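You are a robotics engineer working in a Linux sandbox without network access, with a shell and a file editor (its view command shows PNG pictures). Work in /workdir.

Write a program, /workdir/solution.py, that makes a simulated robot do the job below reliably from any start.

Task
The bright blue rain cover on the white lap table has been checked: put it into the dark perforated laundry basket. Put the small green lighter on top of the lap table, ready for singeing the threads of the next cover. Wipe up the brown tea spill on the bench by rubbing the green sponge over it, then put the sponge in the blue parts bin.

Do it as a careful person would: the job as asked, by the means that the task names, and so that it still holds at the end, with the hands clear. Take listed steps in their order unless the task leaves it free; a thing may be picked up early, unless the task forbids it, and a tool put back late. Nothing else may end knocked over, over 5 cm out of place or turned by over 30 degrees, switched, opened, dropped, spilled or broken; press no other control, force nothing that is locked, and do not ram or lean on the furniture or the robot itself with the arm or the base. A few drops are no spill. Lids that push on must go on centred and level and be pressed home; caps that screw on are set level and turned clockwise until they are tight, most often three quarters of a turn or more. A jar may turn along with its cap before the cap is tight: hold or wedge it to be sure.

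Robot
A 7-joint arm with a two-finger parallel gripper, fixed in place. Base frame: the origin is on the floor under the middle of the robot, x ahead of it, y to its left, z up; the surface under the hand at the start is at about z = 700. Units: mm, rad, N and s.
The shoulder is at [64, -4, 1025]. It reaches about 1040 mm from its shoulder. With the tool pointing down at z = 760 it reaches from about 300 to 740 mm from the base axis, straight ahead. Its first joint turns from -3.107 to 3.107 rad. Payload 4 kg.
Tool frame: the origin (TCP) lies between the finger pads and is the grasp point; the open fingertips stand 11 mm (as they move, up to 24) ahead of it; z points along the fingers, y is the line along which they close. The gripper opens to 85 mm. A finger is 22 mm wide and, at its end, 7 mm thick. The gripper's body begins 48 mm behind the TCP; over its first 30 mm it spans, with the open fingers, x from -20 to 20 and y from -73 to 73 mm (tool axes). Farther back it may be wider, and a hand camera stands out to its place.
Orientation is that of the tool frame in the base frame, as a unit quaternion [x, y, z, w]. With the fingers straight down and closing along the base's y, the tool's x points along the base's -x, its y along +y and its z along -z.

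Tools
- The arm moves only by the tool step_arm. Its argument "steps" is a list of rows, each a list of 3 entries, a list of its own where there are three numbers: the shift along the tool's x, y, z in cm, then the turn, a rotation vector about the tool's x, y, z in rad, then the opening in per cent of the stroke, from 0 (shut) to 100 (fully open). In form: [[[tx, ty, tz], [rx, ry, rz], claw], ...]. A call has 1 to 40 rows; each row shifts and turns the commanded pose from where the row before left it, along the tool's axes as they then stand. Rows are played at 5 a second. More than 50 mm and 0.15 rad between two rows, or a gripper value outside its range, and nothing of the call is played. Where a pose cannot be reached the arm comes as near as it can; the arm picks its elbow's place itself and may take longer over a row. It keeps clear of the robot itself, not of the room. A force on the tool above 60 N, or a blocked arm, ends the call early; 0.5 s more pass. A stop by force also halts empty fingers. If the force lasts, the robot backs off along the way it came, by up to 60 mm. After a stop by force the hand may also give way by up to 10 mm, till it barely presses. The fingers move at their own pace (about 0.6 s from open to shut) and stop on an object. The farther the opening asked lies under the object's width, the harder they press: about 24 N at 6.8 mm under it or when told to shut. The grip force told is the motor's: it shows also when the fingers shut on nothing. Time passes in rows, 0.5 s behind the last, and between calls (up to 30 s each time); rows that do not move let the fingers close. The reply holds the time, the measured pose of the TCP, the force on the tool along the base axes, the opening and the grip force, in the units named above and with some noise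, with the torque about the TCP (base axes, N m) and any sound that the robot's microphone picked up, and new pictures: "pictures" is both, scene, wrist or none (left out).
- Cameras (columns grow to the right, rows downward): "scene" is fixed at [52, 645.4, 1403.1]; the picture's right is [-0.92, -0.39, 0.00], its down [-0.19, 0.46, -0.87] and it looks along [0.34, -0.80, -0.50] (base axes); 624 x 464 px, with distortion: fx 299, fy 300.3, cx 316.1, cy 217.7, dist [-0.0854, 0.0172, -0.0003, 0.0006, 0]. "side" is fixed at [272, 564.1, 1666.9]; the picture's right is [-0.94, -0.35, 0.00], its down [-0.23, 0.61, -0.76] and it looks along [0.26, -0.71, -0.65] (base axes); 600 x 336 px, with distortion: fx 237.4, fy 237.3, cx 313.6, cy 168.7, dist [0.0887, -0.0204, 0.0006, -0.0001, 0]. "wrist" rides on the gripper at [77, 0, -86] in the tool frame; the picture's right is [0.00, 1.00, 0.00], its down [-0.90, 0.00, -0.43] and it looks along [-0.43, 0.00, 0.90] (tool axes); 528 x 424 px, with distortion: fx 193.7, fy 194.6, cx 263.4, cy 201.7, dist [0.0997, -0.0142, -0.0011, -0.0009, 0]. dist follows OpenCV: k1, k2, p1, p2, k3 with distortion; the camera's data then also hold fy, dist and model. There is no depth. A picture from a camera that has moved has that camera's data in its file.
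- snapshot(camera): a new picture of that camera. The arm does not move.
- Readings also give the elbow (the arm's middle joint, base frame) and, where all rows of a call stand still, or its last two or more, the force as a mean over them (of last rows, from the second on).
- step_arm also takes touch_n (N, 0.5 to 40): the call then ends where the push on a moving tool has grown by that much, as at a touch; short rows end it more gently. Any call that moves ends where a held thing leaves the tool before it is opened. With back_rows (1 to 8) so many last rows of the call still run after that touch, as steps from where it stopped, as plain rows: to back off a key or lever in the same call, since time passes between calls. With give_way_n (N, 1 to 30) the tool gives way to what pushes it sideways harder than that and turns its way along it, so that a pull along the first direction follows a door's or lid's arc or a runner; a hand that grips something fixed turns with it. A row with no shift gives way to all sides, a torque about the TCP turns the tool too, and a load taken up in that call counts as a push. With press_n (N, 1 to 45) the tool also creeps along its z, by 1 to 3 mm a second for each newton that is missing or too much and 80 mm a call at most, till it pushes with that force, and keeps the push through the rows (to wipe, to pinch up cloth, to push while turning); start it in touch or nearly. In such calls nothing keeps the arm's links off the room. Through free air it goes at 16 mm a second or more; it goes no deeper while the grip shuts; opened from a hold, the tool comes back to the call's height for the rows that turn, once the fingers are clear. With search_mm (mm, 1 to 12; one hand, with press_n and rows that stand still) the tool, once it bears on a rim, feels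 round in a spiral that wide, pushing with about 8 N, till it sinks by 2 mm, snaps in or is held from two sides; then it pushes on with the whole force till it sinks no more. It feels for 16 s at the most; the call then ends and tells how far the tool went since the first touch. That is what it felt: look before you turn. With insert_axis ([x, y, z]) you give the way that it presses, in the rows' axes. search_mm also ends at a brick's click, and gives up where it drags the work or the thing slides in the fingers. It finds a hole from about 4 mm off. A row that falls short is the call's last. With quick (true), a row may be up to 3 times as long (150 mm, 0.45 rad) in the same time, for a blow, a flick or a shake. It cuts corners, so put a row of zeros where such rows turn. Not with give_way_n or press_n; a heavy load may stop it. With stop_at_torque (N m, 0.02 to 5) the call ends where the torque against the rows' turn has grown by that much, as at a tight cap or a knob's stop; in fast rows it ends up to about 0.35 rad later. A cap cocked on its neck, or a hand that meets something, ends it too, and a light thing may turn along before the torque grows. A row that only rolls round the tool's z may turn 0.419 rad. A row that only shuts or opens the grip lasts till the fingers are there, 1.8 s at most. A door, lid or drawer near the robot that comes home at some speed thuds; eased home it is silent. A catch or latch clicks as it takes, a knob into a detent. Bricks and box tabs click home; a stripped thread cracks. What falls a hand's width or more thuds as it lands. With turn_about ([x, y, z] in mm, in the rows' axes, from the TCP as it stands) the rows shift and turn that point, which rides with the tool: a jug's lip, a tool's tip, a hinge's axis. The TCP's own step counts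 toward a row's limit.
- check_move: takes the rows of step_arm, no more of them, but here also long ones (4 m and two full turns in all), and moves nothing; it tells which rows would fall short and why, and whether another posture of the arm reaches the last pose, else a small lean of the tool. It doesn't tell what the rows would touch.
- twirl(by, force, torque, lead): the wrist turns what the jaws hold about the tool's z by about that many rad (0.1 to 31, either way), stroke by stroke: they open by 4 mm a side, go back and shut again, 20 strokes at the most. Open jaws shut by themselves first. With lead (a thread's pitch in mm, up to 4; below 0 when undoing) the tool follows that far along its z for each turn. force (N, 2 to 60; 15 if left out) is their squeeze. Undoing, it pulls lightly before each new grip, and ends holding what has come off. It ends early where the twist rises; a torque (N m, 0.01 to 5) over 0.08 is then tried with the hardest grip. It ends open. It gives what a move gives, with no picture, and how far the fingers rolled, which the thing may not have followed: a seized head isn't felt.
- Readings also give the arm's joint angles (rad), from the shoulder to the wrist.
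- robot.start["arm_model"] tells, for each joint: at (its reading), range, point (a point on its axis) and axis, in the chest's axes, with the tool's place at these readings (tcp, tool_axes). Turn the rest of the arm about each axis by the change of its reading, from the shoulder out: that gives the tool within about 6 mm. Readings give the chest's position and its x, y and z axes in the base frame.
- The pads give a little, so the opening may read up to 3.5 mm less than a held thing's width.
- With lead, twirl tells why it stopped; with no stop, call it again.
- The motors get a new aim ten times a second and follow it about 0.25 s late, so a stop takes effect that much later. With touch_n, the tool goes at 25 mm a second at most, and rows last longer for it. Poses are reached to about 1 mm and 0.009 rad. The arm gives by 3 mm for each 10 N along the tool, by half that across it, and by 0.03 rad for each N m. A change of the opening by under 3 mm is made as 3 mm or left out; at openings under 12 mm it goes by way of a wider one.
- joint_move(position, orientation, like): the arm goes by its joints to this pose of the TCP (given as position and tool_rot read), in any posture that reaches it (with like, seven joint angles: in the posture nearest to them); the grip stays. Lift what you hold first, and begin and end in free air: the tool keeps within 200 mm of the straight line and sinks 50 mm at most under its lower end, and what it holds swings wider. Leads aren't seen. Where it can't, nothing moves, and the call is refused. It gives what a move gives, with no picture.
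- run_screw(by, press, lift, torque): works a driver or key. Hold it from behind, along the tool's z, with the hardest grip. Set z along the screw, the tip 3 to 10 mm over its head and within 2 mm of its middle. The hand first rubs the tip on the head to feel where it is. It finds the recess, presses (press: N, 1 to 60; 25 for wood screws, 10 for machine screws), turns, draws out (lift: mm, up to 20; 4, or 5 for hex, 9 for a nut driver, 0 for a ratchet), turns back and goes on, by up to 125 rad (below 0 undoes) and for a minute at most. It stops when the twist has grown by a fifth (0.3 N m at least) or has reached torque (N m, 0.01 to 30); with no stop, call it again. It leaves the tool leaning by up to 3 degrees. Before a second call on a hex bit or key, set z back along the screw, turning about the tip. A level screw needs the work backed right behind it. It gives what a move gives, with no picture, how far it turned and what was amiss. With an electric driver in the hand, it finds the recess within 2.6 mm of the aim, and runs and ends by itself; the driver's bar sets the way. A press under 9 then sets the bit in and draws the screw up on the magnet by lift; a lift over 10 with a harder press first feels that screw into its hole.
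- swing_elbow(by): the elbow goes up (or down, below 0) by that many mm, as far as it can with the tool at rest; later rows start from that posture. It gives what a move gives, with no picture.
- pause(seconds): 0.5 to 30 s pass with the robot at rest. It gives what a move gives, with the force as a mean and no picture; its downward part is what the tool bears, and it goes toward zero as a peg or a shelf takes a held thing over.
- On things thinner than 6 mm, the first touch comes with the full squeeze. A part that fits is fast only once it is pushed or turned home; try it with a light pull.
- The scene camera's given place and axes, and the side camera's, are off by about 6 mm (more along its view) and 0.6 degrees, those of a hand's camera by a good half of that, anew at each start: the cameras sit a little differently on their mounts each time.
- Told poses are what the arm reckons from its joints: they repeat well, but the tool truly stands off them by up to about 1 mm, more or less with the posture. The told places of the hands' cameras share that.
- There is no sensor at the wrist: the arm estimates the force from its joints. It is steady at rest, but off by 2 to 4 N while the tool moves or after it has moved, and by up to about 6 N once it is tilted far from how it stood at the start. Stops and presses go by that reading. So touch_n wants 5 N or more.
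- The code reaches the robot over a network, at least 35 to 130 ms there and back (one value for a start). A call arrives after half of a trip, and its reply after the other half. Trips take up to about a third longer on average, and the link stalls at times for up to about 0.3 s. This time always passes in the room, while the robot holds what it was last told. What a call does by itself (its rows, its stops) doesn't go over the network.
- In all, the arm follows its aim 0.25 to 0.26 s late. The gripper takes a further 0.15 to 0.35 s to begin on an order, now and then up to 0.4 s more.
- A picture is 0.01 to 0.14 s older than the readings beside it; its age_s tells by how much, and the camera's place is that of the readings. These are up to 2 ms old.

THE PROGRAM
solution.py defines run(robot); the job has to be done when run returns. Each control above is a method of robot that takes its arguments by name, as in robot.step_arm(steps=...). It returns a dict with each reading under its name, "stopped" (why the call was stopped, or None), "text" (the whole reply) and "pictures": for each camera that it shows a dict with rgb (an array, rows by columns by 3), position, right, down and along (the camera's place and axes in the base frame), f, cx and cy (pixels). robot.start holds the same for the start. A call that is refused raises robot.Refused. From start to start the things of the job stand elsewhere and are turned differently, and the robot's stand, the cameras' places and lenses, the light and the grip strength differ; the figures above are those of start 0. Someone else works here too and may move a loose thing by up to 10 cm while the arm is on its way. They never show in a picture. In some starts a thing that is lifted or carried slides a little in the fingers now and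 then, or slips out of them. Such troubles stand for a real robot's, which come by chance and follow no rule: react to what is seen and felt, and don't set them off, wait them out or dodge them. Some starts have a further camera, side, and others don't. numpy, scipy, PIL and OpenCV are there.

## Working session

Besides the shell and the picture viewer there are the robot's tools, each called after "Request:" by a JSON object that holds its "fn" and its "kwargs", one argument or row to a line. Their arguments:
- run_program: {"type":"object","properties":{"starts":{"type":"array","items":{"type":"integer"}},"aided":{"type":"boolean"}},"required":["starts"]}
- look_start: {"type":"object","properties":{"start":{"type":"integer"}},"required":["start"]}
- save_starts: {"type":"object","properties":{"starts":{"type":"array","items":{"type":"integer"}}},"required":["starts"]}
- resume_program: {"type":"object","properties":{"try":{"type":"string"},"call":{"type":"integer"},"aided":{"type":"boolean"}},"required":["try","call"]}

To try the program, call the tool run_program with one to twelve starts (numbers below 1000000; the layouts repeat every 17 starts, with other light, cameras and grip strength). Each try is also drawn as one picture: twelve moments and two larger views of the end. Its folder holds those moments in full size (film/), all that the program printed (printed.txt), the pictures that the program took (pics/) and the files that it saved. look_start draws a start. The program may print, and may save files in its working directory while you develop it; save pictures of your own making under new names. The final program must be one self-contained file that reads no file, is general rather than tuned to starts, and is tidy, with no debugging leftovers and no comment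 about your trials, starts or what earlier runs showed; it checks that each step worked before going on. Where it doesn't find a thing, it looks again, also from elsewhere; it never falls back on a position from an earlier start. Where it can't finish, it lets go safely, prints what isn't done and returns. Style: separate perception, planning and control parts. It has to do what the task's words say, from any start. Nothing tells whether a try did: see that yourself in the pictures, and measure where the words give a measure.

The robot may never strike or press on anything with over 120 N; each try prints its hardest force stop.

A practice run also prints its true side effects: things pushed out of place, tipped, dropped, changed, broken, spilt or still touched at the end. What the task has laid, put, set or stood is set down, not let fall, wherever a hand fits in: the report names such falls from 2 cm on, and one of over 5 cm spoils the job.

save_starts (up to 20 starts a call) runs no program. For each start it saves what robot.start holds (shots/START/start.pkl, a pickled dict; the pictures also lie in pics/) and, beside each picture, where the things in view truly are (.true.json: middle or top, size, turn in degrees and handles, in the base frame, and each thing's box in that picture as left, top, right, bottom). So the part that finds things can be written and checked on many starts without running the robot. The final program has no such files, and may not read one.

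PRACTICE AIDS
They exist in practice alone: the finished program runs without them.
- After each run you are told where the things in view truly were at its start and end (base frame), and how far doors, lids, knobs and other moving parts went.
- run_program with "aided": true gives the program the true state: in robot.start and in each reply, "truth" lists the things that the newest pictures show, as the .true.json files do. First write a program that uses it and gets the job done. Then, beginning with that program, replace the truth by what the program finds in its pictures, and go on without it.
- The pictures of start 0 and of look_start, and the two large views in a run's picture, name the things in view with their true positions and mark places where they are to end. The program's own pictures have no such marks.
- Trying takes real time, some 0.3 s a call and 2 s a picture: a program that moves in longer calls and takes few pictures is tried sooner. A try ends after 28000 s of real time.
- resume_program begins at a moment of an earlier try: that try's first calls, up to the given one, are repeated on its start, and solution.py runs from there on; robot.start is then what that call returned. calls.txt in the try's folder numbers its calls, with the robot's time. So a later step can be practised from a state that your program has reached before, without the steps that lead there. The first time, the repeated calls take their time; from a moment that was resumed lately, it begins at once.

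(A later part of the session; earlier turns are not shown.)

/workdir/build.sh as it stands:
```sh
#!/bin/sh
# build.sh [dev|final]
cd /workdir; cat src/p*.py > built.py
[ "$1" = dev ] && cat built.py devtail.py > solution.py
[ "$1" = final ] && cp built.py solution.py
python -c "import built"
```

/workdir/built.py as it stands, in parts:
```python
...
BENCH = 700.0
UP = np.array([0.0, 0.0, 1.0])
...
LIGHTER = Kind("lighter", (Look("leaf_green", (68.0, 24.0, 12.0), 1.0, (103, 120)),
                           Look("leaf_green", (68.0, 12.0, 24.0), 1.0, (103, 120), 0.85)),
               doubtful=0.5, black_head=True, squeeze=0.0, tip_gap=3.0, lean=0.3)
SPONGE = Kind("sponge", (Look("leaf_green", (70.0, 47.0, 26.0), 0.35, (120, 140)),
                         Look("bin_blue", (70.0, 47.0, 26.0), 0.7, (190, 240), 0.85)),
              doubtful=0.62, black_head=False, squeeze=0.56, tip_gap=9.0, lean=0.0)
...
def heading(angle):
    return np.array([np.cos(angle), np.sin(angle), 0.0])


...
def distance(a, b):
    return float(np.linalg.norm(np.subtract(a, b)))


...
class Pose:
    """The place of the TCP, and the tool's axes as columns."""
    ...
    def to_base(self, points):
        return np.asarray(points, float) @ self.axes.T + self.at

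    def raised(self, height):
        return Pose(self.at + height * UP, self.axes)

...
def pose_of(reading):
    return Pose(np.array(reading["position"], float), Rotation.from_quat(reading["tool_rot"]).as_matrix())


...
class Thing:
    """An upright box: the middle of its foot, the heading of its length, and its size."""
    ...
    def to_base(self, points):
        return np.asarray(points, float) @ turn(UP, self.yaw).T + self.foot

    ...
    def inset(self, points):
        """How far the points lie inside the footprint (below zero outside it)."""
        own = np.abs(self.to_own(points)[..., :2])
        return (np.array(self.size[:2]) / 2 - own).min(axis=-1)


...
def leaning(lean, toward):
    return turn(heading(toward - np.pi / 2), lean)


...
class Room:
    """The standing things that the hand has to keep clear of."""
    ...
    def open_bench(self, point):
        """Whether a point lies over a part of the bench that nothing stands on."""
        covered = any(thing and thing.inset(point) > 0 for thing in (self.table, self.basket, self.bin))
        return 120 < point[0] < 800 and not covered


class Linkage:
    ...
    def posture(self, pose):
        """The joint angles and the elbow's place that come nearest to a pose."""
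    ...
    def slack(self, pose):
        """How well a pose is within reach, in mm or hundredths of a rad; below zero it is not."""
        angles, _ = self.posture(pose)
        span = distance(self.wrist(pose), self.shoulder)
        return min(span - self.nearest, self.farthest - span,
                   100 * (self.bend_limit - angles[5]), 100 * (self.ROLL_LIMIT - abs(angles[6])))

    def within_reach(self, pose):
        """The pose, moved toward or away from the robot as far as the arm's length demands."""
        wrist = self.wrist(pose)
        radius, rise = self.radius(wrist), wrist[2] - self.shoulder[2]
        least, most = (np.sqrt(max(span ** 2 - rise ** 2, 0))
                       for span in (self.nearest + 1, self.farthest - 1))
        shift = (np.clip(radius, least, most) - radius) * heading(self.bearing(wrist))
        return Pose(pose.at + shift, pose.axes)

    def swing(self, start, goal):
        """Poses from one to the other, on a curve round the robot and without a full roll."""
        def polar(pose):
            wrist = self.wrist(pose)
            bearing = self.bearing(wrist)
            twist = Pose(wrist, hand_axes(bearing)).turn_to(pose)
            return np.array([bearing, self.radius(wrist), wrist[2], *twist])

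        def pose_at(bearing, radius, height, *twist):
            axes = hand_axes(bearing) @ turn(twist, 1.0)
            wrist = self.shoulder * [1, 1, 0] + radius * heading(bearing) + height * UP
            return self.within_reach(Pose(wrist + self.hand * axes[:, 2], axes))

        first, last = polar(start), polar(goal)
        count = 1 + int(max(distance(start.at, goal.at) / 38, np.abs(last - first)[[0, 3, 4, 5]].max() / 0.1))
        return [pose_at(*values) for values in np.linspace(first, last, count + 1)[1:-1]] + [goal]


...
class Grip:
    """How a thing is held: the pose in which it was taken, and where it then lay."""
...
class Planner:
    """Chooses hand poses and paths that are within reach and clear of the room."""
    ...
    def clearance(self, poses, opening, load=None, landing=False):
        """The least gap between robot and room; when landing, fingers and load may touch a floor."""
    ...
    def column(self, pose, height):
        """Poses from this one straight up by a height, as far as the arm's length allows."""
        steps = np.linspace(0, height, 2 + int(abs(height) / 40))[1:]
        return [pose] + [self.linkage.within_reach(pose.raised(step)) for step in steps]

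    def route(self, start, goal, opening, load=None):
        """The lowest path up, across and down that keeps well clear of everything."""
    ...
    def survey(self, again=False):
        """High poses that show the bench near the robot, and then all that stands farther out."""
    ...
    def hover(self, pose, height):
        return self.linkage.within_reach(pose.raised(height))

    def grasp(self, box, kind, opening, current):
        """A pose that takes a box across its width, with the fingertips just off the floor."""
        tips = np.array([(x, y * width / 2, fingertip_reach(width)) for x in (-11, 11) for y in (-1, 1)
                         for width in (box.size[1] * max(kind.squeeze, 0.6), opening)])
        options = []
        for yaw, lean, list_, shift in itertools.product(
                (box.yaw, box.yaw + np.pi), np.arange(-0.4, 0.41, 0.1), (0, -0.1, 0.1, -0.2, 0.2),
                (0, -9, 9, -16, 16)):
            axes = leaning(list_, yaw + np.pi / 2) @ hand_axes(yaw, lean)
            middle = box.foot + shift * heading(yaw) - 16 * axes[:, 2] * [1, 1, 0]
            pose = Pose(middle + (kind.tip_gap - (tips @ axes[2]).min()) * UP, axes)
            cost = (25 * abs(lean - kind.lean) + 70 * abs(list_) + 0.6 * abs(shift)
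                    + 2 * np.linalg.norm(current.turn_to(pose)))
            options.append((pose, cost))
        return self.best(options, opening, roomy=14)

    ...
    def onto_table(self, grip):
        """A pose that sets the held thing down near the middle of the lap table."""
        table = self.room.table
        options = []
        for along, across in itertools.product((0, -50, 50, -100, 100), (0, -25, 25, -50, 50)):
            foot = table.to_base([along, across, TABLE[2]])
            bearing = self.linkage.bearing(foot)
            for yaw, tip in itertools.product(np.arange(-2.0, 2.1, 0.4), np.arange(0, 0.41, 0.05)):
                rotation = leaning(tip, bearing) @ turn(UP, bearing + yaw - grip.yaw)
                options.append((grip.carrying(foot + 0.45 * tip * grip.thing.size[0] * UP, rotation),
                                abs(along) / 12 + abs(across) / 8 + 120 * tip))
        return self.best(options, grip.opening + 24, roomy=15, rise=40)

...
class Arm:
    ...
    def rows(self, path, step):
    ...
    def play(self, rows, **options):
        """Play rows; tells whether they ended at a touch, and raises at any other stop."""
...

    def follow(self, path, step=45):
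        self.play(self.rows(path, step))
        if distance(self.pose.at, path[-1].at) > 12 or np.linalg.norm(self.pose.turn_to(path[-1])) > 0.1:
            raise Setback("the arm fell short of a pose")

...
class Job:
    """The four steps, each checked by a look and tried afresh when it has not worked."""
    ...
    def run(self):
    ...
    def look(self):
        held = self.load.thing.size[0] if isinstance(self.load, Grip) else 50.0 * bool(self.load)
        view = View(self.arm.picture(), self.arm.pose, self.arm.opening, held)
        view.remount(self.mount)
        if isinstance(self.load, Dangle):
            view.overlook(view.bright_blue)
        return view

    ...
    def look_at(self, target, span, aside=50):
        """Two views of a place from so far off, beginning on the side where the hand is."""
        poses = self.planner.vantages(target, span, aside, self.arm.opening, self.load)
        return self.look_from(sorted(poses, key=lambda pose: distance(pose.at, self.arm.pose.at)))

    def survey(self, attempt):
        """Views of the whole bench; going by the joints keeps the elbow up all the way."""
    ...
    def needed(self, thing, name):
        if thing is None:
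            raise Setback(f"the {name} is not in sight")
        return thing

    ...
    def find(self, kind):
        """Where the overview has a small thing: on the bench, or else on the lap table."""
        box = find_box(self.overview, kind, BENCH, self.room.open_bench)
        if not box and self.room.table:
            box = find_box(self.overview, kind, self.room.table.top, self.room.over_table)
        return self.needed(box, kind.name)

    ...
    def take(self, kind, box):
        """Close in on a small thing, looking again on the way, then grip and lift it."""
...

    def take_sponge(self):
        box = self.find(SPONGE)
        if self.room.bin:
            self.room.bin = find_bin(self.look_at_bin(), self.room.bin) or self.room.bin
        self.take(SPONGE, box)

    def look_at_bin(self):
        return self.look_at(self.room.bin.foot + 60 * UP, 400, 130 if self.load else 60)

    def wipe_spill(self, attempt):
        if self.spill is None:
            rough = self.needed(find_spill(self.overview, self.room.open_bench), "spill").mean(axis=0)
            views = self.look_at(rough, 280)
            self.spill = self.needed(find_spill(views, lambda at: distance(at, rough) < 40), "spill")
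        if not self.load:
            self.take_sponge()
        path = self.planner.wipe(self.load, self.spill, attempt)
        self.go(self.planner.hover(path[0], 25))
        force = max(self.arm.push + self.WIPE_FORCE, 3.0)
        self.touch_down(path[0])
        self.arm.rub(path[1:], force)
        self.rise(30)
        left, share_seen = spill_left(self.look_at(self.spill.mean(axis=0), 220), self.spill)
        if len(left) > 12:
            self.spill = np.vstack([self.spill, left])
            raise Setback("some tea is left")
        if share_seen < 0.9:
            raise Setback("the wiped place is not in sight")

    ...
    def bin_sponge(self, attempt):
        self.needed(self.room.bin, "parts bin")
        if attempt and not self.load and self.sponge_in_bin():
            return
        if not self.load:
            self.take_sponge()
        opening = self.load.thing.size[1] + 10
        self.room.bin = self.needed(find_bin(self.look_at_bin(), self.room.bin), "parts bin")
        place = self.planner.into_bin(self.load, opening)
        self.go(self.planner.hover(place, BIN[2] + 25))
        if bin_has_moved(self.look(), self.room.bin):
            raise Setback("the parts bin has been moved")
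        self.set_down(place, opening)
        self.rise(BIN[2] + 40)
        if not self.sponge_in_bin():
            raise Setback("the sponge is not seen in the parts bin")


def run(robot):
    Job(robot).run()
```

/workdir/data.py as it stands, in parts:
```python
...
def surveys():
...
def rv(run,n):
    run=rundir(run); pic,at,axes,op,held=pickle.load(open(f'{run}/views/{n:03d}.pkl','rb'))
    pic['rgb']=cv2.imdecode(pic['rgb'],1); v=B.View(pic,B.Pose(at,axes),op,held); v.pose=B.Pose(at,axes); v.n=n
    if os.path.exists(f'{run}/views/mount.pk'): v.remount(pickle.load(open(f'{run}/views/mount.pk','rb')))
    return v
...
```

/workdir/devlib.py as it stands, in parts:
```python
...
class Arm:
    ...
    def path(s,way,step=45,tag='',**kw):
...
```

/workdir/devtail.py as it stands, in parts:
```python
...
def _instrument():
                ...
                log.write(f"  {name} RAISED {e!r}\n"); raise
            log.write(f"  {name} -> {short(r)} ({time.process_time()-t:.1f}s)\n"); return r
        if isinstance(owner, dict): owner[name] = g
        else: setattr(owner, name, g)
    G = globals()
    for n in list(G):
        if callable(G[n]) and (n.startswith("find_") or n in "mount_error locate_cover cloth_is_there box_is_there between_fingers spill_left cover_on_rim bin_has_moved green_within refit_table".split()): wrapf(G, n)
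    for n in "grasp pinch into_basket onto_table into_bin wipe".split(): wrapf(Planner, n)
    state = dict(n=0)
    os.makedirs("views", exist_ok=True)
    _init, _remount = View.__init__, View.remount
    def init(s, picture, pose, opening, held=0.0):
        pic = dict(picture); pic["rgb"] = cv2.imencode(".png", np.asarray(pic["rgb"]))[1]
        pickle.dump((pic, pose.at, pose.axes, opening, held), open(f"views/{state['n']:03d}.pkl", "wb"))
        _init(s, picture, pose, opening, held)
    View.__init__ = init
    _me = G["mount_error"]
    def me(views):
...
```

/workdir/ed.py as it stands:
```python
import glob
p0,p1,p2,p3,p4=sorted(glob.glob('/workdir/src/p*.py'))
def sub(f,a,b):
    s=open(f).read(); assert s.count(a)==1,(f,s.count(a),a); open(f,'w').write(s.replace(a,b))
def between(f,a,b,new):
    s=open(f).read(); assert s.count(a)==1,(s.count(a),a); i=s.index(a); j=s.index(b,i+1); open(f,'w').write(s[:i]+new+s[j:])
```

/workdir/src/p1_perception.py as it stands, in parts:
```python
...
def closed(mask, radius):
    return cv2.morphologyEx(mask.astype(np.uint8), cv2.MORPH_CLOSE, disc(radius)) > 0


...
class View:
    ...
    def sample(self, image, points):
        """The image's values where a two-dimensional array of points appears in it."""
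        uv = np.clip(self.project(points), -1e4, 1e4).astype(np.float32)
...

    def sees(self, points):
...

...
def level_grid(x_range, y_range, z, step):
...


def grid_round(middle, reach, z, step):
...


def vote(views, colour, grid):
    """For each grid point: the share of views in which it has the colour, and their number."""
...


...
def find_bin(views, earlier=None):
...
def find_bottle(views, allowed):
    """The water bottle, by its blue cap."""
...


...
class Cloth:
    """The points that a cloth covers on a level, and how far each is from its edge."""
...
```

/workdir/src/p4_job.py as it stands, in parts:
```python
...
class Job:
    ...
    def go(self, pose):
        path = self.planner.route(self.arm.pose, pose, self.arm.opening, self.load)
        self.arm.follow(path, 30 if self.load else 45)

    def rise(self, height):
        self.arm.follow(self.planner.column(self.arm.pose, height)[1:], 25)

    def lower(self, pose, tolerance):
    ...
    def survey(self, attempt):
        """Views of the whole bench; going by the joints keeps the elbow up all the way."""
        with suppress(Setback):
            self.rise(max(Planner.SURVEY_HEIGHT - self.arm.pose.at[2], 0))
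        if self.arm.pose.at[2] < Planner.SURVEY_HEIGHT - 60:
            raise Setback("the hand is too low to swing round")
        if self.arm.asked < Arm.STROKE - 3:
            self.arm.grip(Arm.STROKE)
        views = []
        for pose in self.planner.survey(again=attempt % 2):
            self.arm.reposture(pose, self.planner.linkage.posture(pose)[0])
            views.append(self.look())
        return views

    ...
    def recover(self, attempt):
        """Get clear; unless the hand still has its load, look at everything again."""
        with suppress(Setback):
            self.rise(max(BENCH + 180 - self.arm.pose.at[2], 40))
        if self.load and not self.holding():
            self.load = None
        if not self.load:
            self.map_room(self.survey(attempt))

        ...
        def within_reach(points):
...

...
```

```bash
cd /workdir && cat > fuzz.py <<'E'
"""kinematic fuzz of Job + Planner with perception stubbed"""
import sys,pickle,time,builtins,traceback,collections
import numpy as np, built as B
from data import surveys
np.set_printoptions(precision=2,suppress=True)
S=surveys(); starts=[d['start'] for d in S.values()]
keep={k:getattr(B,k) for k in dir(B)}
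class Refused(Exception): pass
def trial(seed,wild):
    r=np.random.default_rng(seed); s=list(S)[seed%17]; d=S[s]; T=d['T']
    sh=np.array(T['scouring sponge']['centre'])-[330,-330,713]
    def mv(p=0.25):
        if wild and r.random()<p: return r.uniform(30,100)*B.heading(r.uniform(0,6.3))
        return np.zeros(3)
    th=lambda n,size,dy=0: B.Thing(np.array([*T[n]['centre'][:2],700.])+[*r.normal(0,3,2),0],np.radians(T[n].get('yaw',28.7)+dy+r.normal(0,1)),size)
    room=B.Room(B.Thing(np.array([800,0,700.])+sh,np.pi/2,B.TABLE),th('laundry basket',B.BASKET,90),th('parts bin',B.BIN,-90),B.Thing(np.array([508,-408,700.])+sh,0,B.BOTTLE))
    L=th('thread lighter',B.LIGHTER.looks[0].size); Sp=th('scouring sponge',B.SPONGE.looks[0].size)
    def free(t,others,gap):
        pts=t.to_base(B.level_grid((-.5,.51),(-.5,.51),0,0.1).reshape(-1,3)*t.size)
        return pts[:,0].min()>sh[0]+120 and all(o.inset(pts).max()<-gap for o in others)
    def shove(t,others,turn,gap=15):
        for _ in range(20):
            m=mv(); n=B.replace(t,foot=t.foot+m,yaw=t.yaw+(r.uniform(-turn,turn) if m.any() else 0))
            if not m.any() or free(n,others,gap): return n
        return t
    room.bin=shove(room.bin,[room.basket,room.bottle,Sp],0.3)
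    Sp=shove(Sp,[room.bin,room.bottle,L],0.5); L=shove(L,[room.bin,room.bottle,Sp,room.table],3)
    c=np.array([846,97,965.])+sh+mv(); g=B.grid_round(c,140,965,4).reshape(-1,3); dd=95-np.linalg.norm((g-c)*[1,0.72,1],axis=1)
    cloth=B.Cloth(g[dd>0],dd[dd>0])
    c=np.array([329,-147,700.])+sh; g=B.grid_round(c,36,700,3).reshape(-1,3); spill=g[np.linalg.norm(g-c,axis=1)<33]
    log=[]; stat=dict(slack=99,clear=99,tip=0)
    class Arm(keep['Arm']):
        def __init__(s,robot): s._p=B.pose_of(robot.start); s.asked=85.; s.held=0
        pose=property(lambda s:s._p); opening=property(lambda s:max(s.asked,s.held)); push=0.; squeezing=True
        def walk(s,path,landing):
            for p in path:
                k=job.planner.linkage.slack(p)
                if k<stat['slack']: stat['slack']=k; stat['sat']=(p.at.round(),cur[0])
                k=job.planner.clearance([p],s.opening,job.load if isinstance(job.load,B.Grip) else None,True)
                if k<stat['clear']: stat['clear']=k; stat['cat']=(p.at.round(),cur[0])
            if path: s._p=path[-1]
        def follow(s,path,step=0): s.walk(path,False)
        def feel(s,path,tol):
            if tol==22: s.walk([p for p in path[:-1] if p.at[2]>path[-1].at[2]+12]+[path[-1].raised(12)],True); return 12.
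            s.walk(path,True); return 0.
        def rub(s,path,f): s.walk(path,True)
        def grip(s,o): s.asked=o; s.held=24 if cur[0]=='lay_lighter' else 0
        def reposture(s,p,a): s._p=p
    B.Arm=Arm; cur=['']
    class R: start=d['start']; Refused=Refused
    job=B.Job(R); 
    class V:
        def remount(s,e): pass
    job.look=lambda: V()
    for n in 'stow_cover lay_lighter wipe_spill bin_sponge'.split():
        def w(f,n):
            def g(a): cur[0]=n; return f(a)
            return g
        setattr(job,n,w(getattr(job,n),n))
    B.mount_error=lambda v:0; B.find_table=lambda v:room.table; B.find_basket=lambda v,*a:room.basket; B.find_bin=lambda v,*a:room.bin; B.find_bottle=lambda v,a:room.bottle
    B.refit_table=lambda v,t:t; B.find_cloth=lambda *a:cloth; B.cloth_is_there=B.box_is_there=B.green_within=lambda *a:True
    B.locate_cover=lambda *a:np.zeros(3); B.cover_on_rim=B.bin_has_moved=lambda *a:False
    B.find_box=lambda v,k,*a:L if k is B.LIGHTER else Sp; B.find_spill=lambda *a:spill; B.spill_left=lambda *a:([],1)
    B.print=lambda m:log.append(m)
    ot=job.planner.onto_table
    def o2(g):
        p=ot(g); stat['tip']=np.arccos(np.clip((p.axes@g.pose.axes.T)[2,2],-1,1)); return p
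    job.planner.onto_table=o2
    t=time.time(); job.run()
    bad=len(log)>1 or stat['slack']<-3 or stat['clear']<5
    if bad: print(seed,'layout',s%17,log[:1],log[-1:],{k:(round(float(v),2) if np.isscalar(v) else v) for k,v in stat.items()},'L',L.foot.round(),'S',Sp.foot.round(),'bin',room.bin.foot.round(),round(np.degrees(room.bin.yaw)))
    return bad,stat['tip'],stat['clear'],time.time()-t
a,b,wild=map(int,sys.argv[1:4])
res=np.array([trial(k,wild) for k in range(a,b)]); print('bad',res[:,0].sum(),'of',len(res),'tips',np.sort(res[:,1])[-6:],'clear',np.sort(res[:,2])[:6],'t',res[:,3].max())
E
(python fuzz.py 0 34 0 > v/f0.txt 2>&1 &  python fuzz.py 100 134 1 > v/f1.txt 2>&1; wait); cat v/f0.txt v/f1.txt | cut -c1-330
```

```text
0 layout 0 ['The job is done.'] ['The job is done.'] {'slack': -40.31, 'clear': 11.82, 'tip': 0.0, 'sat': (array([ 427.,  171., 1234.]), ''), 'cat': (array([ 349., -596.,  739.]), 'bin_sponge')} L [354. 146. 700.] S [ 326. -332.  700.] bin [ 336. -599.  700.] -79
1 layout 1 ['The job is done.'] ['The job is done.'] {'slack': -43.57, 'clear': 11.82, 'tip': 0.35, 'sat': (array([ 354., -127., 1258.]), ''), 'cat': (array([ 358., -157.,  739.]), 'bin_sponge')} L [246. 183. 700.] S [381.  20. 700.] bin [ 356. -144.  700.] 8
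2 layout 2 ['The job is done.'] ['The job is done.'] {'slack': -30.5, 'clear': 11.82, 'tip': 0.0, 'sat': (array([ 338.,  165., 1269.]), ''), 'cat': (array([ 320., -452.,  739.]), 'bin_sponge')} L [322. 369. 700.] S [ 328. -227.  700.] bin [ 310. -444.  700.] -130
4 layout 4 ['The job is done.'] ['The job is done.'] {'slack': -56.83, 'clear': 11.82, 'tip': 0.0, 'sat': (array([ 367.,   85., 1234.]), ''), 'cat': (array([ 362., -305.,  739.]), 'bin_sponge')} L [321. 552. 700.] S [331. -29. 700.] bin [ 349. -308.  700.] -255
5 layout 5 ['The job is done.'] ['The job is done.'] {'slack': -74.23, 'clear': 11.82, 'tip': 0.0, 'sat': (array([ 375.,  -29., 1234.]), ''), 'cat': (array([ 283., -406.,  739.]), 'bin_sponge')} L [320. 264. 700.] S [ 335. -229.  700.] bin [ 289. -395.  700.] -209
6 layout 6 ['The job is done.'] ['The job is done.'] {'slack': -82.85, 'clear': 11.82, 'tip': 0.0, 'sat': (array([ 377.,    4., 1234.]), ''), 'cat': (array([ 308., -410.,  739.]), 'bin_sponge')} L [443. 212. 700.] S [ 332. -229.  700.] bin [ 312. -397.  700.] -18
7 layout 7 ['The job is done.'] ['The job is done.'] {'slack': -76.47, 'clear': 15.09, 'tip': 0.0, 'sat': (array([ 376.,   24., 1234.]), ''), 'cat': (array([ 272., -277.,  745.]), 'bin_sponge')} L [280. 298. 700.] S [ 328. -129.  700.] bin [ 262. -281.  700.] -65
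8 layout 8 ['The job is done.'] ['The job is done.'] {'slack': -68.61, 'clear': 11.82, 'tip': 0.0, 'sat': (array([ 374.,   49., 1234.]), ''), 'cat': (array([ 270., -342.,  739.]), 'bin_sponge')} L [198. 406. 700.] S [ 334. -128.  700.] bin [ 277. -331.  700.] -30
9 layout 9 ['The job is done.'] ['The job is done.'] {'slack': -21.6, 'clear': 11.82, 'tip': 0.0, 'sat': (array([ 392.,  240., 1234.]), ''), 'cat': (array([ 286., -253.,  739.]), 'bin_sponge')} L [267. 267. 700.] S [327. -36. 700.] bin [ 274. -248.  700.] 64
10 layout 10 ['The job is done.'] ['The job is done.'] {'slack': -6.32, 'clear': 11.82, 'tip': 0.0, 'sat': (array([ 295.,  234., 1234.]), ''), 'cat': (array([ 306., -294.,  739.]), 'bin_sponge')} L [398. 386. 700.] S [329. -32. 700.] bin [ 316. -285.  700.] -226
11 layout 11 ['The job is done.'] ['The job is done.'] {'slack': -22.84, 'clear': 11.82, 'tip': 0.0, 'sat': (array([ 326., -187., 1234.]), ''), 'cat': (array([ 287., -488.,  739.]), 'bin_sponge')} L [384.  71. 700.] S [ 324. -225.  700.] bin [ 292. -476.  700.] -26
14 layout 14 ['The job is done.'] ['The job is done.'] {'slack': -78.06, 'clear': 11.82, 'tip': 0.0, 'sat': (array([ 376.,  -20., 1234.]), ''), 'cat': (array([ 307., -438.,  739.]), 'bin_sponge')} L [324.  91. 700.] S [ 327. -222.  700.] bin [ 302. -426.  700.] 23
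15 layout 15 ['The job is done.'] ['The job is done.'] {'slack': -63.57, 'clear': 11.82, 'tip': 0.0, 'sat': (array([ 370.,  -64., 1235.]), ''), 'cat': (array([ 291., -207.,  739.]), 'bin_sponge')} L [320. 339. 700.] S [336.  22. 700.] bin [ 278. -204.  700.] 77
16 layout 16 ['The job is done.'] ['The job is done.'] {'slack': -60.68, 'clear': 11.82, 'tip': 0.0, 'sat': (array([ 368.,   73., 1265.]), ''), 'cat': (array([ 356., -388.,  739.]), 'bin_sponge')} L [262. 281. 700.] S [ 378. -180.  700.] bin [ 343. -392.  700.] -255
17 layout 0 ['The job is done.'] ['The job is done.'] {'slack': -40.31, 'clear': 11.82, 'tip': 0.0, 'sat': (array([ 427.,  171., 1234.]), ''), 'cat': (array([ 345., -600.,  739.]), 'bin_sponge')} L [348. 140. 700.] S [ 330. -337.  700.] bin [ 332. -603.  700.] -79
18 layout 1 ['The job is done.'] ['The job is done.'] {'slack': -43.57, 'clear': 13.91, 'tip': 0.35, 'sat': (array([ 354., -127., 1258.]), ''), 'cat': (array([391.,  19., 775.]), 'wipe_spill')} L [247. 183. 700.] S [389.  17. 700.] bin [ 357. -141.  700.] 9
19 layout 2 ['The job is done.'] ['The job is done.'] {'slack': -30.5, 'clear': 11.82, 'tip': 0.0, 'sat': (array([ 338.,  165., 1269.]), ''), 'cat': (array([ 325., -456.,  739.]), 'bin_sponge')} L [325. 365. 700.] S [ 331. -232.  700.] bin [ 315. -447.  700.] -132
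21 layout 4 ['The job is done.'] ['The job is done.'] {'slack': -56.83, 'clear': 11.82, 'tip': 0.0, 'sat': (array([ 367.,   85., 1234.]), ''), 'cat': (array([ 365., -300.,  739.]), 'bin_sponge')} L [321. 549. 700.] S [333. -28. 700.] bin [ 352. -303.  700.] -256
22 layout 5 ['The job is done.'] ['The job is done.'] {'slack': -74.23, 'clear': 11.82, 'tip': 0.0, 'sat': (array([ 375.,  -29., 1234.]), ''), 'cat': (array([ 279., -405.,  739.]), 'bin_sponge')} L [325. 270. 700.] S [ 328. -229.  700.] bin [ 286. -394.  700.] -211
23 layout 6 ['The job is done.'] ['The job is done.'] {'slack': -82.85, 'clear': 11.82, 'tip': 0.0, 'sat': (array([ 377.,    4., 1234.]), ''), 'cat': (array([ 300., -411.,  739.]), 'bin_sponge')} L [444. 210. 700.] S [ 332. -229.  700.] bin [ 305. -399.  700.] -21
24 layout 7 ['The job is done.'] ['The job is done.'] {'slack': -76.47, 'clear': 12.19, 'tip': 0.0, 'sat': (array([ 376.,   24., 1234.]), ''), 'cat': (array([ 329., -129.,  817.]), 'wipe_spill')} L [282. 290. 700.] S [ 327. -131.  700.] bin [ 264. -281.  700.] -64
25 layout 8 ['The job is done.'] ['The job is done.'] {'slack': -68.61, 'clear': 11.82, 'tip': 0.0, 'sat': (array([ 374.,   49., 1234.]), ''), 'cat': (array([ 265., -335.,  739.]), 'bin_sponge')} L [204. 401. 700.] S [ 336. -131.  700.] bin [ 271. -324.  700.] -29
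26 layout 9 ['The job is done.'] ['The job is done.'] {'slack': -21.6, 'clear': 11.82, 'tip': 0.0, 'sat': (array([ 392.,  240., 1234.]), ''), 'cat': (array([ 289., -253.,  739.]), 'bin_sponge')} L [266. 265. 700.] S [333. -30. 700.] bin [ 277. -247.  700.] 64
27 layout 10 ['The job is done.'] ['The job is done.'] {'slack': -6.32, 'clear': 11.82, 'tip': 0.0, 'sat': (array([ 295.,  234., 1234.]), ''), 'cat': (array([ 302., -291.,  739.]), 'bin_sponge')} L [394. 386. 700.] S [326. -31. 700.] bin [ 312. -281.  700.] -226
28 layout 11 ['The job is done.'] ['The job is done.'] {'slack': -22.84, 'clear': 11.82, 'tip': 0.0, 'sat': (array([ 326., -187., 1234.]), ''), 'cat': (array([ 287., -486.,  739.]), 'bin_sponge')} L [382.  67. 700.] S [ 329. -227.  700.] bin [ 292. -474.  700.] -24
31 layout 14 ['The job is done.'] ['The job is done.'] {'slack': -78.06, 'clear': 11.82, 'tip': 0.0, 'sat': (array([ 376.,  -20., 1234.]), ''), 'cat': (array([ 313., -435.,  739.]), 'bin_sponge')} L [326.  90. 700.] S [ 327. -225.  700.] bin [ 308. -423.  700.] 22
32 layout 15 ['The job is done.'] ['The job is done.'] {'slack': -63.57, 'clear': 11.82, 'tip': 0.0, 'sat': (array([ 370.,  -64., 1235.]), ''), 'cat': (array([ 295., -212.,  739.]), 'bin_sponge')} L [329. 337. 700.] S [327.  18. 700.] bin [ 282. -208.  700.] 74
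33 layout 16 ['The job is done.'] ['The job is done.'] {'slack': -60.68, 'clear': 11.82, 'tip': 0.0, 'sat': (array([ 368.,   73., 1265.]), ''), 'cat': (array([ 353., -398.,  739.]), 'bin_sponge')} L [260. 284. 700.] S [ 381. -183.  700.] bin [ 340. -402.  700.] -254
bad 28.0 of 34 tips [0.   0.   0.   0.   0.35 0.35] clear [11.82 11.82 11.82 11.82 11.82 11.82] t 3.7082321643829346
100 layout 15 ['The job is done.'] ['The job is done.'] {'slack': -63.57, 'clear': 11.82, 'tip': 0.0, 'sat': (array([ 370.,  -64., 1235.]), ''), 'cat': (array([ 295., -212.,  739.]), 'bin_sponge')} L [326. 338. 700.] S [333.  27. 700.] bin [ 282. -209.  700.] 77
101 layout 16 ['The job is done.'] ['The job is done.'] {'slack': -60.68, 'clear': 5.66, 'tip': 0.0, 'sat': (array([ 368.,   73., 1265.]), ''), 'cat': (array([ 298., -222.,  755.]), 'wipe_spill')} L [265. 285. 700.] S [ 300. -225.  700.] bin [ 342. -398.  700.] -255
102 layout 0 ['The job is done.'] ['The job is done.'] {'slack': -40.31, 'clear': 11.82, 'tip': 0.0, 'sat': (array([ 427.,  171., 1234.]), ''), 'cat': (array([ 346., -596.,  739.]), 'bin_sponge')} L [350. 147. 700.] S [ 336. -324.  700.] bin [ 333. -599.  700.] -78
103 layout 1 ['The job is done.'] ['The job is done.'] {'slack': -43.57, 'clear': 11.82, 'tip': 0.35, 'sat': (array([ 354., -127., 1258.]), ''), 'cat': (array([ 358., -157.,  739.]), 'bin_sponge')} L [246. 179. 700.] S [383.  15. 700.] bin [ 356. -144.  700.] 6
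104 layout 2 ['The job is done.'] ['The job is done.'] {'slack': -30.5, 'clear': 11.82, 'tip': 0.0, 'sat': (array([ 338.,  165., 1269.]), ''), 'cat': (array([ 327., -458.,  739.]), 'bin_sponge')} L [287. 414. 700.] S [ 329. -227.  700.] bin [ 317. -449.  700.] -131
106 layout 4 ['The job is done.'] ['The job is done.'] {'slack': -56.83, 'clear': 15.09, 'tip': 0.0, 'sat': (array([ 367.,   85., 1234.]), ''), 'cat': (array([ 357., -298.,  745.]), 'bin_sponge')} L [326. 551. 700.] S [262.  12. 700.] bin [ 346. -300.  700.] -257
107 layout 5 ['The job is done.'] ['The job is done.'] {'slack': -74.23, 'clear': 11.82, 'tip': 0.0, 'sat': (array([ 375.,  -29., 1234.]), ''), 'cat': (array([ 282., -452.,  739.]), 'bin_sponge')} L [320. 271. 700.] S [ 328. -225.  700.] bin [ 285. -439.  700.] -192
108 layout 6 ['The job is done.'] ['The job is done.'] {'slack': -82.85, 'clear': 11.82, 'tip': 0.0, 'sat': (array([ 377.,    4., 1234.]), ''), 'cat': (array([ 304., -411.,  739.]), 'bin_sponge')} L [483. 143. 700.] S [ 376. -139.  700.] bin [ 308. -398.  700.] -18
109 layout 7 ['The job is done.'] ['The job is done.'] {'slack': -76.47, 'clear': 15.09, 'tip': 0.0, 'sat': (array([ 376.,   24., 1234.]), ''), 'cat': (array([ 271., -273.,  745.]), 'bin_sponge')} L [279. 294. 700.] S [ 331. -129.  700.] bin [ 261. -278.  700.] -64
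110 layout 8 ['The job is done.'] ['The job is done.'] {'slack': -68.61, 'clear': 11.82, 'tip': 0.0, 'sat': (array([ 374.,   49., 1234.]), ''), 'cat': (array([ 271., -339.,  739.]), 'bin_sponge')} L [203. 407. 700.] S [ 326. -132.  700.] bin [ 278. -328.  700.] -30
111 layout 9 ['The job is done.'] ['The job is done.'] {'slack': -21.6, 'clear': 8.19, 'tip': 0.0, 'sat': (array([ 392.,  240., 1234.]), ''), 'cat': (array([ 240., -218.,  735.]), 'bin_sponge')} L [267. 268. 700.] S [327. -28. 700.] bin [ 222. -215.  700.] 82
112 layout 10 ['The job is done.'] ['The job is done.'] {'slack': -6.32, 'clear': 11.82, 'tip': 0.0, 'sat': (array([ 295.,  234., 1234.]), ''), 'cat': (array([ 307., -296.,  739.]), 'bin_sponge')} L [392. 384. 700.] S [337. -29. 700.] bin [ 316. -287.  700.] -224
113 layout 11 ['The job is done.'] ['The job is done.'] {'slack': -22.84, 'clear': 11.82, 'tip': 0.0, 'sat': (array([ 326., -187., 1234.]), ''), 'cat': (array([ 282., -484.,  739.]), 'bin_sponge')} L [389.  72. 700.] S [ 326. -285.  700.] bin [ 287. -472.  700.] -23
116 layout 14 ['The job is done.'] ['The job is done.'] {'slack': -78.06, 'clear': 11.82, 'tip': 0.0, 'sat': (array([ 376.,  -20., 1234.]), ''), 'cat': (array([ 311., -437.,  739.]), 'bin_sponge')} L [372.  71. 700.] S [ 330. -226.  700.] bin [ 306. -425.  700.] 23
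117 layout 15 ['The job is done.'] ['The job is done.'] {'slack': -63.57, 'clear': 11.82, 'tip': 0.0, 'sat': (array([ 370.,  -64., 1235.]), ''), 'cat': (array([ 373., -260.,  739.]), 'bin_sponge')} L [326. 337. 700.] S [331.  17. 700.] bin [ 360. -259.  700.] 87
118 layout 16 ['The job is done.'] ['The job is done.'] {'slack': -60.68, 'clear': 11.82, 'tip': 0.0, 'sat': (array([ 368.,   73., 1265.]), ''), 'cat': (array([ 347., -393.,  739.]), 'bin_sponge')} L [258. 283. 700.] S [ 380. -184.  700.] bin [ 334. -396.  700.] -255
119 layout 0 ['The job is done.'] ['The job is done.'] {'slack': -40.31, 'clear': 11.82, 'tip': 0.0, 'sat': (array([ 427.,  171., 1234.]), ''), 'cat': (array([ 290., -645.,  739.]), 'bin_sponge')} L [352. 142. 700.] S [ 329. -287.  700.] bin [ 277. -647.  700.] -84
120 layout 1 ['The job is done.'] ['The job is done.'] {'slack': -43.57, 'clear': 11.82, 'tip': 0.35, 'sat': (array([ 354., -127., 1258.]), ''), 'cat': (array([ 359., -155.,  739.]), 'bin_sponge')} L [274. 158. 700.] S [336.  71. 700.] bin [ 358. -142.  700.] 7
121 layout 2 ['The job is done.'] ['The job is done.'] {'slack': -30.5, 'clear': 11.82, 'tip': 0.0, 'sat': (array([ 338.,  165., 1269.]), ''), 'cat': (array([ 324., -453.,  739.]), 'bin_sponge')} L [326. 366. 700.] S [ 329. -232.  700.] bin [ 314. -445.  700.] -130
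123 layout 4 ['The job is done.'] ['The job is done.'] {'slack': -56.83, 'clear': 15.09, 'tip': 0.0, 'sat': (array([ 367.,   85., 1234.]), ''), 'cat': (array([ 358., -297.,  745.]), 'bin_sponge')} L [236. 543. 700.] S [274. -90. 700.] bin [ 348. -300.  700.] -254
124 layout 5 ['The job is done.'] ['The job is done.'] {'slack': -74.23, 'clear': 11.82, 'tip': 0.0, 'sat': (array([ 375.,  -29., 1234.]), ''), 'cat': (array([ 278., -407.,  739.]), 'bin_sponge')} L [319. 269. 700.] S [ 333. -234.  700.] bin [ 284. -396.  700.] -208
125 layout 6 ['The job is done.'] ['The job is done.'] {'slack': -82.85, 'clear': 11.82, 'tip': 0.0, 'sat': (array([ 377.,    4., 1234.]), ''), 'cat': (array([ 306., -415.,  739.]), 'bin_sponge')} L [356. 220. 700.] S [ 297. -226.  700.] bin [ 311. -403.  700.] -20
126 layout 7 ['The job is done.'] ['The job is done.'] {'slack': -76.47, 'clear': 11.82, 'tip': 0.0, 'sat': (array([ 376.,   24., 1234.]), ''), 'cat': (array([ 279., -278.,  739.]), 'bin_sponge')} L [283. 293. 700.] S [ 369. -101.  700.] bin [ 268. -284.  700.] -63
127 layout 8 ['The job is done.'] ['The job is done.'] {'slack': -68.61, 'clear': 11.82, 'tip': 0.0, 'sat': (array([ 374.,   49., 1234.]), ''), 'cat': (array([ 270., -341.,  739.]), 'bin_sponge')} L [204. 399. 700.] S [ 328. -129.  700.] bin [ 277. -329.  700.] -28
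128 layout 9 ['The job is done.'] ['The job is done.'] {'slack': -21.6, 'clear': 11.82, 'tip': 0.0, 'sat': (array([ 392.,  240., 1234.]), ''), 'cat': (array([ 286., -252.,  739.]), 'bin_sponge')} L [316. 264. 700.] S [332. -26. 700.] bin [ 274. -246.  700.] 64
129 layout 10 ['The job is done.'] ['The job is done.'] {'slack': -6.32, 'clear': 11.82, 'tip': 0.0, 'sat': (array([ 295.,  234., 1234.]), ''), 'cat': (array([ 375., -321.,  739.]), 'bin_sponge')} L [394. 381. 700.] S [332. -27. 700.] bin [ 383. -311.  700.] -218
130 layout 11 ['The job is done.'] ['The job is done.'] {'slack': -22.84, 'clear': 11.82, 'tip': 0.0, 'sat': (array([ 326., -187., 1234.]), ''), 'cat': (array([ 289., -487.,  739.]), 'bin_sponge')} L [382.  71. 700.] S [ 234. -220.  700.] bin [ 295. -475.  700.] -24
133 layout 14 ['The job is done.'] ['The job is done.'] {'slack': -78.06, 'clear': 11.62, 'tip': 0.1, 'sat': (array([ 376.,  -20., 1234.]), ''), 'cat': (array([ 313., -434.,  737.]), 'bin_sponge')} L [321.  83. 700.] S [ 312. -261.  700.] bin [ 307. -421.  700.] 23
bad 28.0 of 34 tips [0.   0.   0.   0.1  0.35 0.35] clear [ 5.66  8.19 11.62 11.82 11.82 11.82] t 3.764507293701172
```

```bash
cd /workdir && python - <<'E'
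from ed import *
sub('fuzz.py',"dd=95-np.linalg.norm((g-c)*[1,0.72,1],axis=1)","dd=95-np.linalg.norm((g-c)*[1,r.uniform(0.45,0.8),1],axis=1)")
sub('fuzz.py',"B.grid_round(c,140,965,4)","B.grid_round(c,220,965,4)")
sub('fuzz.py',"    room.bin=shove(","    room.basket=shove(room.basket,[room.table,room.bottle],0.2,0)\n    room.bin=shove(")
sub('fuzz.py',"if k<stat['slack']:","if k<stat['slack'] and cur[0]:")
sub('fuzz.py',"""print(seed,'layout',s%17,log[:1],log[-1:],{k:(round(float(v),2) if np.isscalar(v) else v) for k,v in stat.items()},'L',L.foot.round(),'S',Sp.foot.round(),'bin',room.bin.foot.round(),round(np.degrees(room.bin.yaw)))""",
"""print(seed,'lay',s%17,[m[10:] for m in log[:-1][:1]],len(log),*([round(stat['slack']),*stat['sat']] if stat['slack']<-3 else []),*([round(stat['clear']),*stat['cat']] if stat['clear']<5 else []),'L',L.foot[:2].round(),'S',Sp.foot[:2].round(),'bin',room.bin.foot[:2].round(),round(np.degrees(room.bin.yaw)),'bask',room.basket.foot[:2].round())""")
E
(python fuzz.py 0 68 0 > v/f0.txt 2>&1 &  python fuzz.py 100 168 1 > v/f1.txt 2>&1; wait); for f in v/f0.txt v/f1.txt; do tail -12 $f | cut -c1-230; done
```

```text
9 lay 9 ['put the rain cover into the laundry basket at try 1: no clear way for the hand'] 7 -49 [377. 160. 715.] stow_cover L [267. 267.] S [327. -36.] bin [ 274. -248.] 64 bask [ 768. -314.]
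15 lay 15 ['put the rain cover into the laundry basket at try 1: no clear way for the hand'] 7 -138 [719. 375. 742.] stow_cover L [320. 339.] S [336.  22.] bin [ 278. -204.] 77 bask [ 766. -268.]
32 lay 15 [] 1 -4 [ 554. -182. 1274.] stow_cover L [329. 337.] S [327.  18.] bin [ 282. -208.] 74 bask [ 773. -263.]
43 lay 9 [] 1 -5 [ 526. -205. 1303.] stow_cover L [266. 267.] S [334. -27.] bin [ 269. -257.] 65 bask [ 771. -313.]
49 lay 15 ['put the rain cover into the laundry basket at try 1: no clear way for the hand'] 7 -164 [745. 390. 742.] stow_cover L [322. 331.] S [324.  19.] bin [ 275. -206.] 76 bask [ 772. -261.]
55 lay 4 [] 1 -6 [ 505. -202. 1332.] stow_cover L [327. 548.] S [336. -29.] bin [ 351. -307.] -255 bask [ 773. -324.]
61 lay 10 [] 1 -6 [ 520. -207. 1307.] stow_cover L [398. 380.] S [338. -33.] bin [ 312. -289.] -225 bask [ 768. -318.]
bad 7.0 of 68 tips [0.   0.   0.35 0.35 0.35 0.35] clear [-164.02 -137.59   11.82   11.82   11.82   11.82] t 3.9741482734680176
100 lay 15 [] 1 -6 [ 545. -181. 1281.] stow_cover L [326. 338.] S [333.  27.] bin [ 282. -209.] 77 bask [ 767. -264.]
112 lay 10 [] 1 -5 [ 527. -207. 1302.] stow_cover L [392. 384.] S [337. -29.] bin [ 316. -287.] -224 bask [ 766. -312.]
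140 lay 4 [] 1 -4 [ 539. -181. 1301.] stow_cover L [320. 548.] S [322. -26.] bin [ 354. -308.] -255 bask [ 787. -275.]
151 lay 15 ['put the rain cover into the laundry basket at try 1: no clear way for the hand'] 7 -145 [726. 379. 742.] stow_cover L [313. 377.] S [285. 112.] bin [ 284. -211.] 77 bask [ 764. -268.]
163 lay 10 [] 1 -6 [ 520. -202. 1308.] stow_cover L [328. 440.] S [333. -30.] bin [ 322. -284.] -224 bask [ 770. -312.]
bad 5.0 of 68 tips [0.1  0.15 0.25 0.35 0.35 0.35] clear [-144.95    7.99   10.16   11.62   11.82   11.82] t 4.102631092071533
```

```bash
cd /workdir && ls runs/011_start43 | head -20 && cat > moved.py <<'E'
import re,glob,sys,numpy as np
from data import surveys
S={s%17:d['T'] for s,d in surveys().items()}
for f in sorted(glob.glob(sys.argv[1]+'/log.txt')):
    s=int(re.search(r'start(\d+)',f).group(1)); T=S[s%17]; out={}
    for l in open(f):
        m=re.match(r'\s+(find_\w+) -> (?:T|Cloth)\(\[([^\]]*)\](?: yaw \S+ w(\S+))?',l)
        if not m: continue
        p=np.array(m.group(2).split(),float)[:2]
        n={'find_box':'scouring sponge' if m.group(3)=='47.0' else 'thread lighter','find_bin':'parts bin','find_basket':'laundry basket','find_cloth':'bright blue rain cover'}.get(m.group(1))
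        if n: out.setdefault(n,[]).append(int(np.linalg.norm(p-T[n]['centre'][:2])))
    print(s,{k:v for k,v in out.items() if max(v)>20} or '',end='; ')
E
python moved.py 'runs/0[01]*'
```

```text
calls.txt
film
film.png
log.txt
pics
printed.txt
solution.py
views
26 ; 27 ; 28 ; 29 ; 30 ; 31 ; 32 ; 33 ; 34 {'parts bin': [1, 1, 1, 36, 35], 'thread lighter': [6, 7, 8, 462]}; 35 {'bright blue rain cover': [9, 12, 612, 612], 'thread lighter': [6, 5, 4, 217]}; 41 {'thread lighter': [7, 8, 8, 510]}; 36 ; 37 ; 38 ; 42 ; 39 ; 40 ; 43 ; 44 ; 45 {'thread lighter': [7, 8, 9, 90, 88, 88]}; 46 ; 47 ; 48 ; 49 ; 50 ; 51 ; 52 ; 
```

```bash
cd /workdir && python - <<'E'
from ed import *
between(p2,'    def within_reach(self','    def swing','''    def within_reach(self, pose):
        """The pose, shifted in or out and leant outward as far as the arm's length and wrist demand."""
        bearing, lean = self.bearing(pose.at), 0.0
        for _ in range(5):
            axes = leaning(lean, bearing) @ pose.axes
            wrist = self.wrist(Pose(pose.at, axes))
            radius, rise = self.radius(wrist), wrist[2] - self.shoulder[2]
            least, most = (np.sqrt(max(span ** 2 - rise ** 2, 0))
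                           for span in (self.nearest + 1, self.farthest - 1))
            eased = Pose(pose.at + (np.clip(radius, least, most) - radius) * heading(self.bearing(wrist)), axes)
            excess = self.posture(eased)[0][5] - self.bend_limit
            if excess < 0:
                break
            lean += excess + 0.01
        return eased

''')
sub(p2,"distance(start.at, goal.at) / 38,","distance(start.at, goal.at) / 27,")
sub(p2,"2 + int(abs(height) / 40))[1:]","2 + int(abs(height) / 30))[1:]")
sub(p2,'"""Poses from this one straight up by a height, as far as the arm\'s length allows."""','"""Poses from this one up by a height, as straight as the arm allows."""')
sub(p2,"np.arange(-0.4, 0.41, 0.1), (0, -0.1, 0.1, -0.2, 0.2),\n                (0, -9, 9, -16, 16)):","np.arange(-0.4, 0.91, 0.1), (0, -0.1, 0.1, -0.2, 0.2),\n                (0, -9, 9, -16, 16, -22)):")
sub(p2,"(0, -50, 50, -100, 100), (0, -25, 25, -50, 50)):","(0, -60, 60, -120, 120), (0, -25, 25, -50, 50, -75, 75)):")
sub(p2,'''        covered = any(thing and thing.inset(point) > 0 for thing in (self.table, self.basket, self.bin))
''','''        covered = any(thing and thing.inset(point) > overhang
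                      for thing, overhang in ((self.table, 50), (self.basket, 20), (self.bin, 0)))
''')
sub(p3,"    def follow(self, path, step=45):\n        self.play(self.rows(path, step))","    def follow(self, path, step=36):\n        self.play(self.rows(path, step))")
sub(p4,'''        path = self.planner.route(self.arm.pose, pose, self.arm.opening, self.load)
        self.arm.follow(path, 30 if self.load else 45)

    def rise(self, height):
        self.arm.follow(self.planner.column(self.arm.pose, height)[1:], 25)
''','''        self.arm.follow(self.planner.route(self.arm.pose, pose, self.arm.opening, self.load))

    def rise(self, height):
        if height > 0:
            self.arm.follow(self.planner.column(self.arm.pose, height)[1:])
''')
sub(p4,"self.rise(max(Planner.SURVEY_HEIGHT - self.arm.pose.at[2], 0))","self.rise(Planner.SURVEY_HEIGHT - self.arm.pose.at[2])")
sub(p4,"self.rise(max(BENCH + 180 - self.arm.pose.at[2], 40))","self.rise(np.clip(BENCH + 300 - self.arm.pose.at[2], 0, 150) or 30)")
sub('fuzz.py',"    c=np.array([846","""    if wild==2:
        a=r.uniform(0,1); L=B.replace(L,foot=np.array([r.uniform(430,620)+sh[0],L.foot[1]*0.3+0.7*sh[1]+r.normal(0,30),700]),yaw=r.normal(0.2,0.6))
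    c=np.array([846""")
E
sed -i 's/self.rise(np.clip(BENCH + 300 - self.arm.pose.at\[2\], 0, 150) or 30)/self.rise(max(BENCH + 180 - self.arm.pose.at[2], 30))/' src/p4_job.py
./build.sh dev; (python fuzz.py 0 68 0 > v/f0.txt 2>&1 &  python fuzz.py 100 168 1 > v/f1.txt 2>&1; wait); for f in v/f0.txt v/f1.txt; do tail -12 $f | cut -c1-230; done
```

```text
bad 0.0 of 68 tips [0.   0.   0.25 0.25 0.25 0.25] clear [11.56 11.82 11.82 11.82 11.82 11.82] t 5.03232216835022
bad 0.0 of 68 tips [0.   0.05 0.15 0.25 0.25 0.25] clear [ 7.99 10.16 11.62 11.82 11.82 11.82] t 5.122263193130493
```

```bash
cd /workdir && cat > t17.py <<'E'
from data import *
S=surveys()
import sys
for s in (17,18,32):
    d=S[s]; T=d['T']; P=B.Planner(d['start']); R=P.room
    sh=np.array(T['scouring sponge']['centre'])-[330,-330,713]
    th=lambda n,size,dy=0: B.Thing(np.array([*T[n]['centre'][:2],700.]),np.radians(T[n].get('yaw',28.7)+dy),size)
    R.table=B.Thing(np.array([800,0,700.])+sh,np.pi/2,B.TABLE); R.basket=th('laundry basket',B.BASKET,90); R.bin=th('parts bin',B.BIN,-90); R.bottle=th('bottle cap',B.BOTTLE)
    cur=P.survey()[-1]; print('layout',s%17)
    for x in (150,180,480,520,550,570,590,610,630):
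        row=''
        for yaw in np.arange(0,np.pi,np.pi/12):
            L=B.Thing(np.array([x,40,700.])+sh,yaw,B.LIGHTER.looks[0].size)
            try:
                st='g'; p=P.grasp(L,B.LIGHTER,48,cur); st='r'; P.route(cur,P.hover(p,140),48); P.route(P.hover(p,140),P.hover(p,55),48); P.route(P.hover(p,55),p.raised(27),48)
                G=B.Grip(p,L,B.LIGHTER,24); st='t'; q=P.onto_table(G); st='c'; P.route(P.hover(p,45),P.hover(q,40),24,G); st=str(int(np.arccos(-p.axes[2,2])*10))
            except B.Setback: pass
            row+=st
        print(x,row)
E
time python t17.py
```

```text
layout 0
150 44444gggggg4
180 333344565443
480 222222223322
520 222222223322
550 444463g36444
570 56658ggg8566
590 7668ggggg966
610 789ggggggg98
630 8ggggggggggg
layout 1
150 222222222222
180 222222222222
480 222222222322
520 222222213322
550 444463g35444
570 56658ggg5566
590 7668ggggg966
610 789ggggggg98
630 8ggggggggggg
layout 15
150 222222222222
180 222222222222
480 222222222322
520 222222213322
550 444463g36444
570 56658ggg7566
590 7668ggggg966
610 789ggggggg98
630 8ggggggggggg
real	2m8.334s
user	2m8.264s
sys	0m0.159s
```

```bash
cd /workdir && python - <<'E'
from ed import *
between(p4,'    def take_sponge(self','    def wipe_spill','''    def take_sponge(self):
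        box = self.find(SPONGE)
        if self.room.bin:
            self.look_at_bin()
        self.take(SPONGE, box)

    def look_at_bin(self):
        """Map the bin and the bottle beside it afresh; tells whether the bin was seen."""
        room = self.room
        views = self.look_at(room.bin.foot + 60 * UP, 400, 130 if self.load else 60)
        seen = find_bin(views, room.bin)
        room.bin = seen or room.bin
        room.bottle = find_bottle(views, room.open_bench) or room.bottle
        return seen

''')
sub(p4,'''        self.room.bin = self.needed(find_bin(self.look_at_bin(), self.room.bin), "parts bin")
''','''        self.needed(self.look_at_bin(), "parts bin")
''')
sub(p4,'"""Map the bin and the bottle beside it afresh; tells whether the bin was seen."""','"""Map the bin and the bottle beside it afresh; gives the bin if it was seen."""')
sub('devtail.py','''    state = dict(n=0)
''','''    def margin(name, f):
        g = G[name]
        def h(*a):
            try: log.write(f"  MARGIN {name} {f(*a):.2f}\\n")
            except Exception as e: log.write(f"  MARGIN {name} {e!r}\\n")
            return g(*a)
        G[name] = h
    def m_cloth(view, cloth):
        inner = cloth.points[cloth.depth > 0.15 * cloth.depth.max()]; inner = inner[view.sees(inner)]
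        return view.sample(closed(view.bright_blue, 7), inner[None]).mean()
    def m_box(view, box, kind):
        top = box.to_base(level_grid((-0.3, 0.31), (-0.3, 0.31), 1.0, 0.1) * box.size)
        return max(view.sample(getattr(view, look.colour), top).mean() for look in kind.looks)
    def m_green(views, thing, z, margin):
        grid = grid_round(thing.foot, 0.6 * thing.size[0], z, 3); green, seen = vote(views, "leaf_green", grid)
        return ((green > 0.9) & (seen > 0.9) & (thing.inset(grid) > margin)).sum() * 9
    margin("cloth_is_there", m_cloth); margin("box_is_there", m_box); margin("green_within", m_green)
    state = dict(n=0)
''')
E
./build.sh dev; python - <<'E'
from data import *
import re
for f in sorted(glob.glob('runs/01[01]*')):
    L=open(f+'/log.txt').read().split('\n'); out=[]
    b0=np.array(re.search(r'find_bottle -> T\(\[([^\]]*)',open(f+'/log.txt').read()).group(1).split(),float)
    for i,l in enumerate(L):
        if 'find_bin ->' in l and 'snapshot' in L[i-1]:
            ns=[int(L[j][1:].split()[0]) for j in (i-3,i-1)]; vs=[rv(f,n) for n in ns]
            m=re.search(r'T\(\[([^\]]*)\] yaw (\S+)',l); bn=B.Thing(np.array(m.group(1).split(),float),np.radians(float(m.group(2))),B.BIN)
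            b=B.find_bottle(vs,B.Room(bin=bn).open_bench); out.append(None if b is None else (b.foot-b0)[:2].round().tolist())
    print(f[-2:],out,end='; ')
E
```

```text
36 [[-3.0, -2.0], None]; 37 [[-2.0, 4.0], None]; 38 [[0.0, 6.0], None]; 42 [None, None]; 39 [[7.0, 4.0], None]; 40 [[-2.0, -1.0], None]; 43 [None, None]; 44 [None, None]; 45 [[10.0, 11.0], None]; 46 [[13.0, 15.0], None]; 47 [[-2.0, -2.0], None]; 48 [[1.0, 1.0], None]; 49 [None, None]; 50 [None, None]; 51 [[1.0, -2.0], None]; 52 [None, None]; 
```

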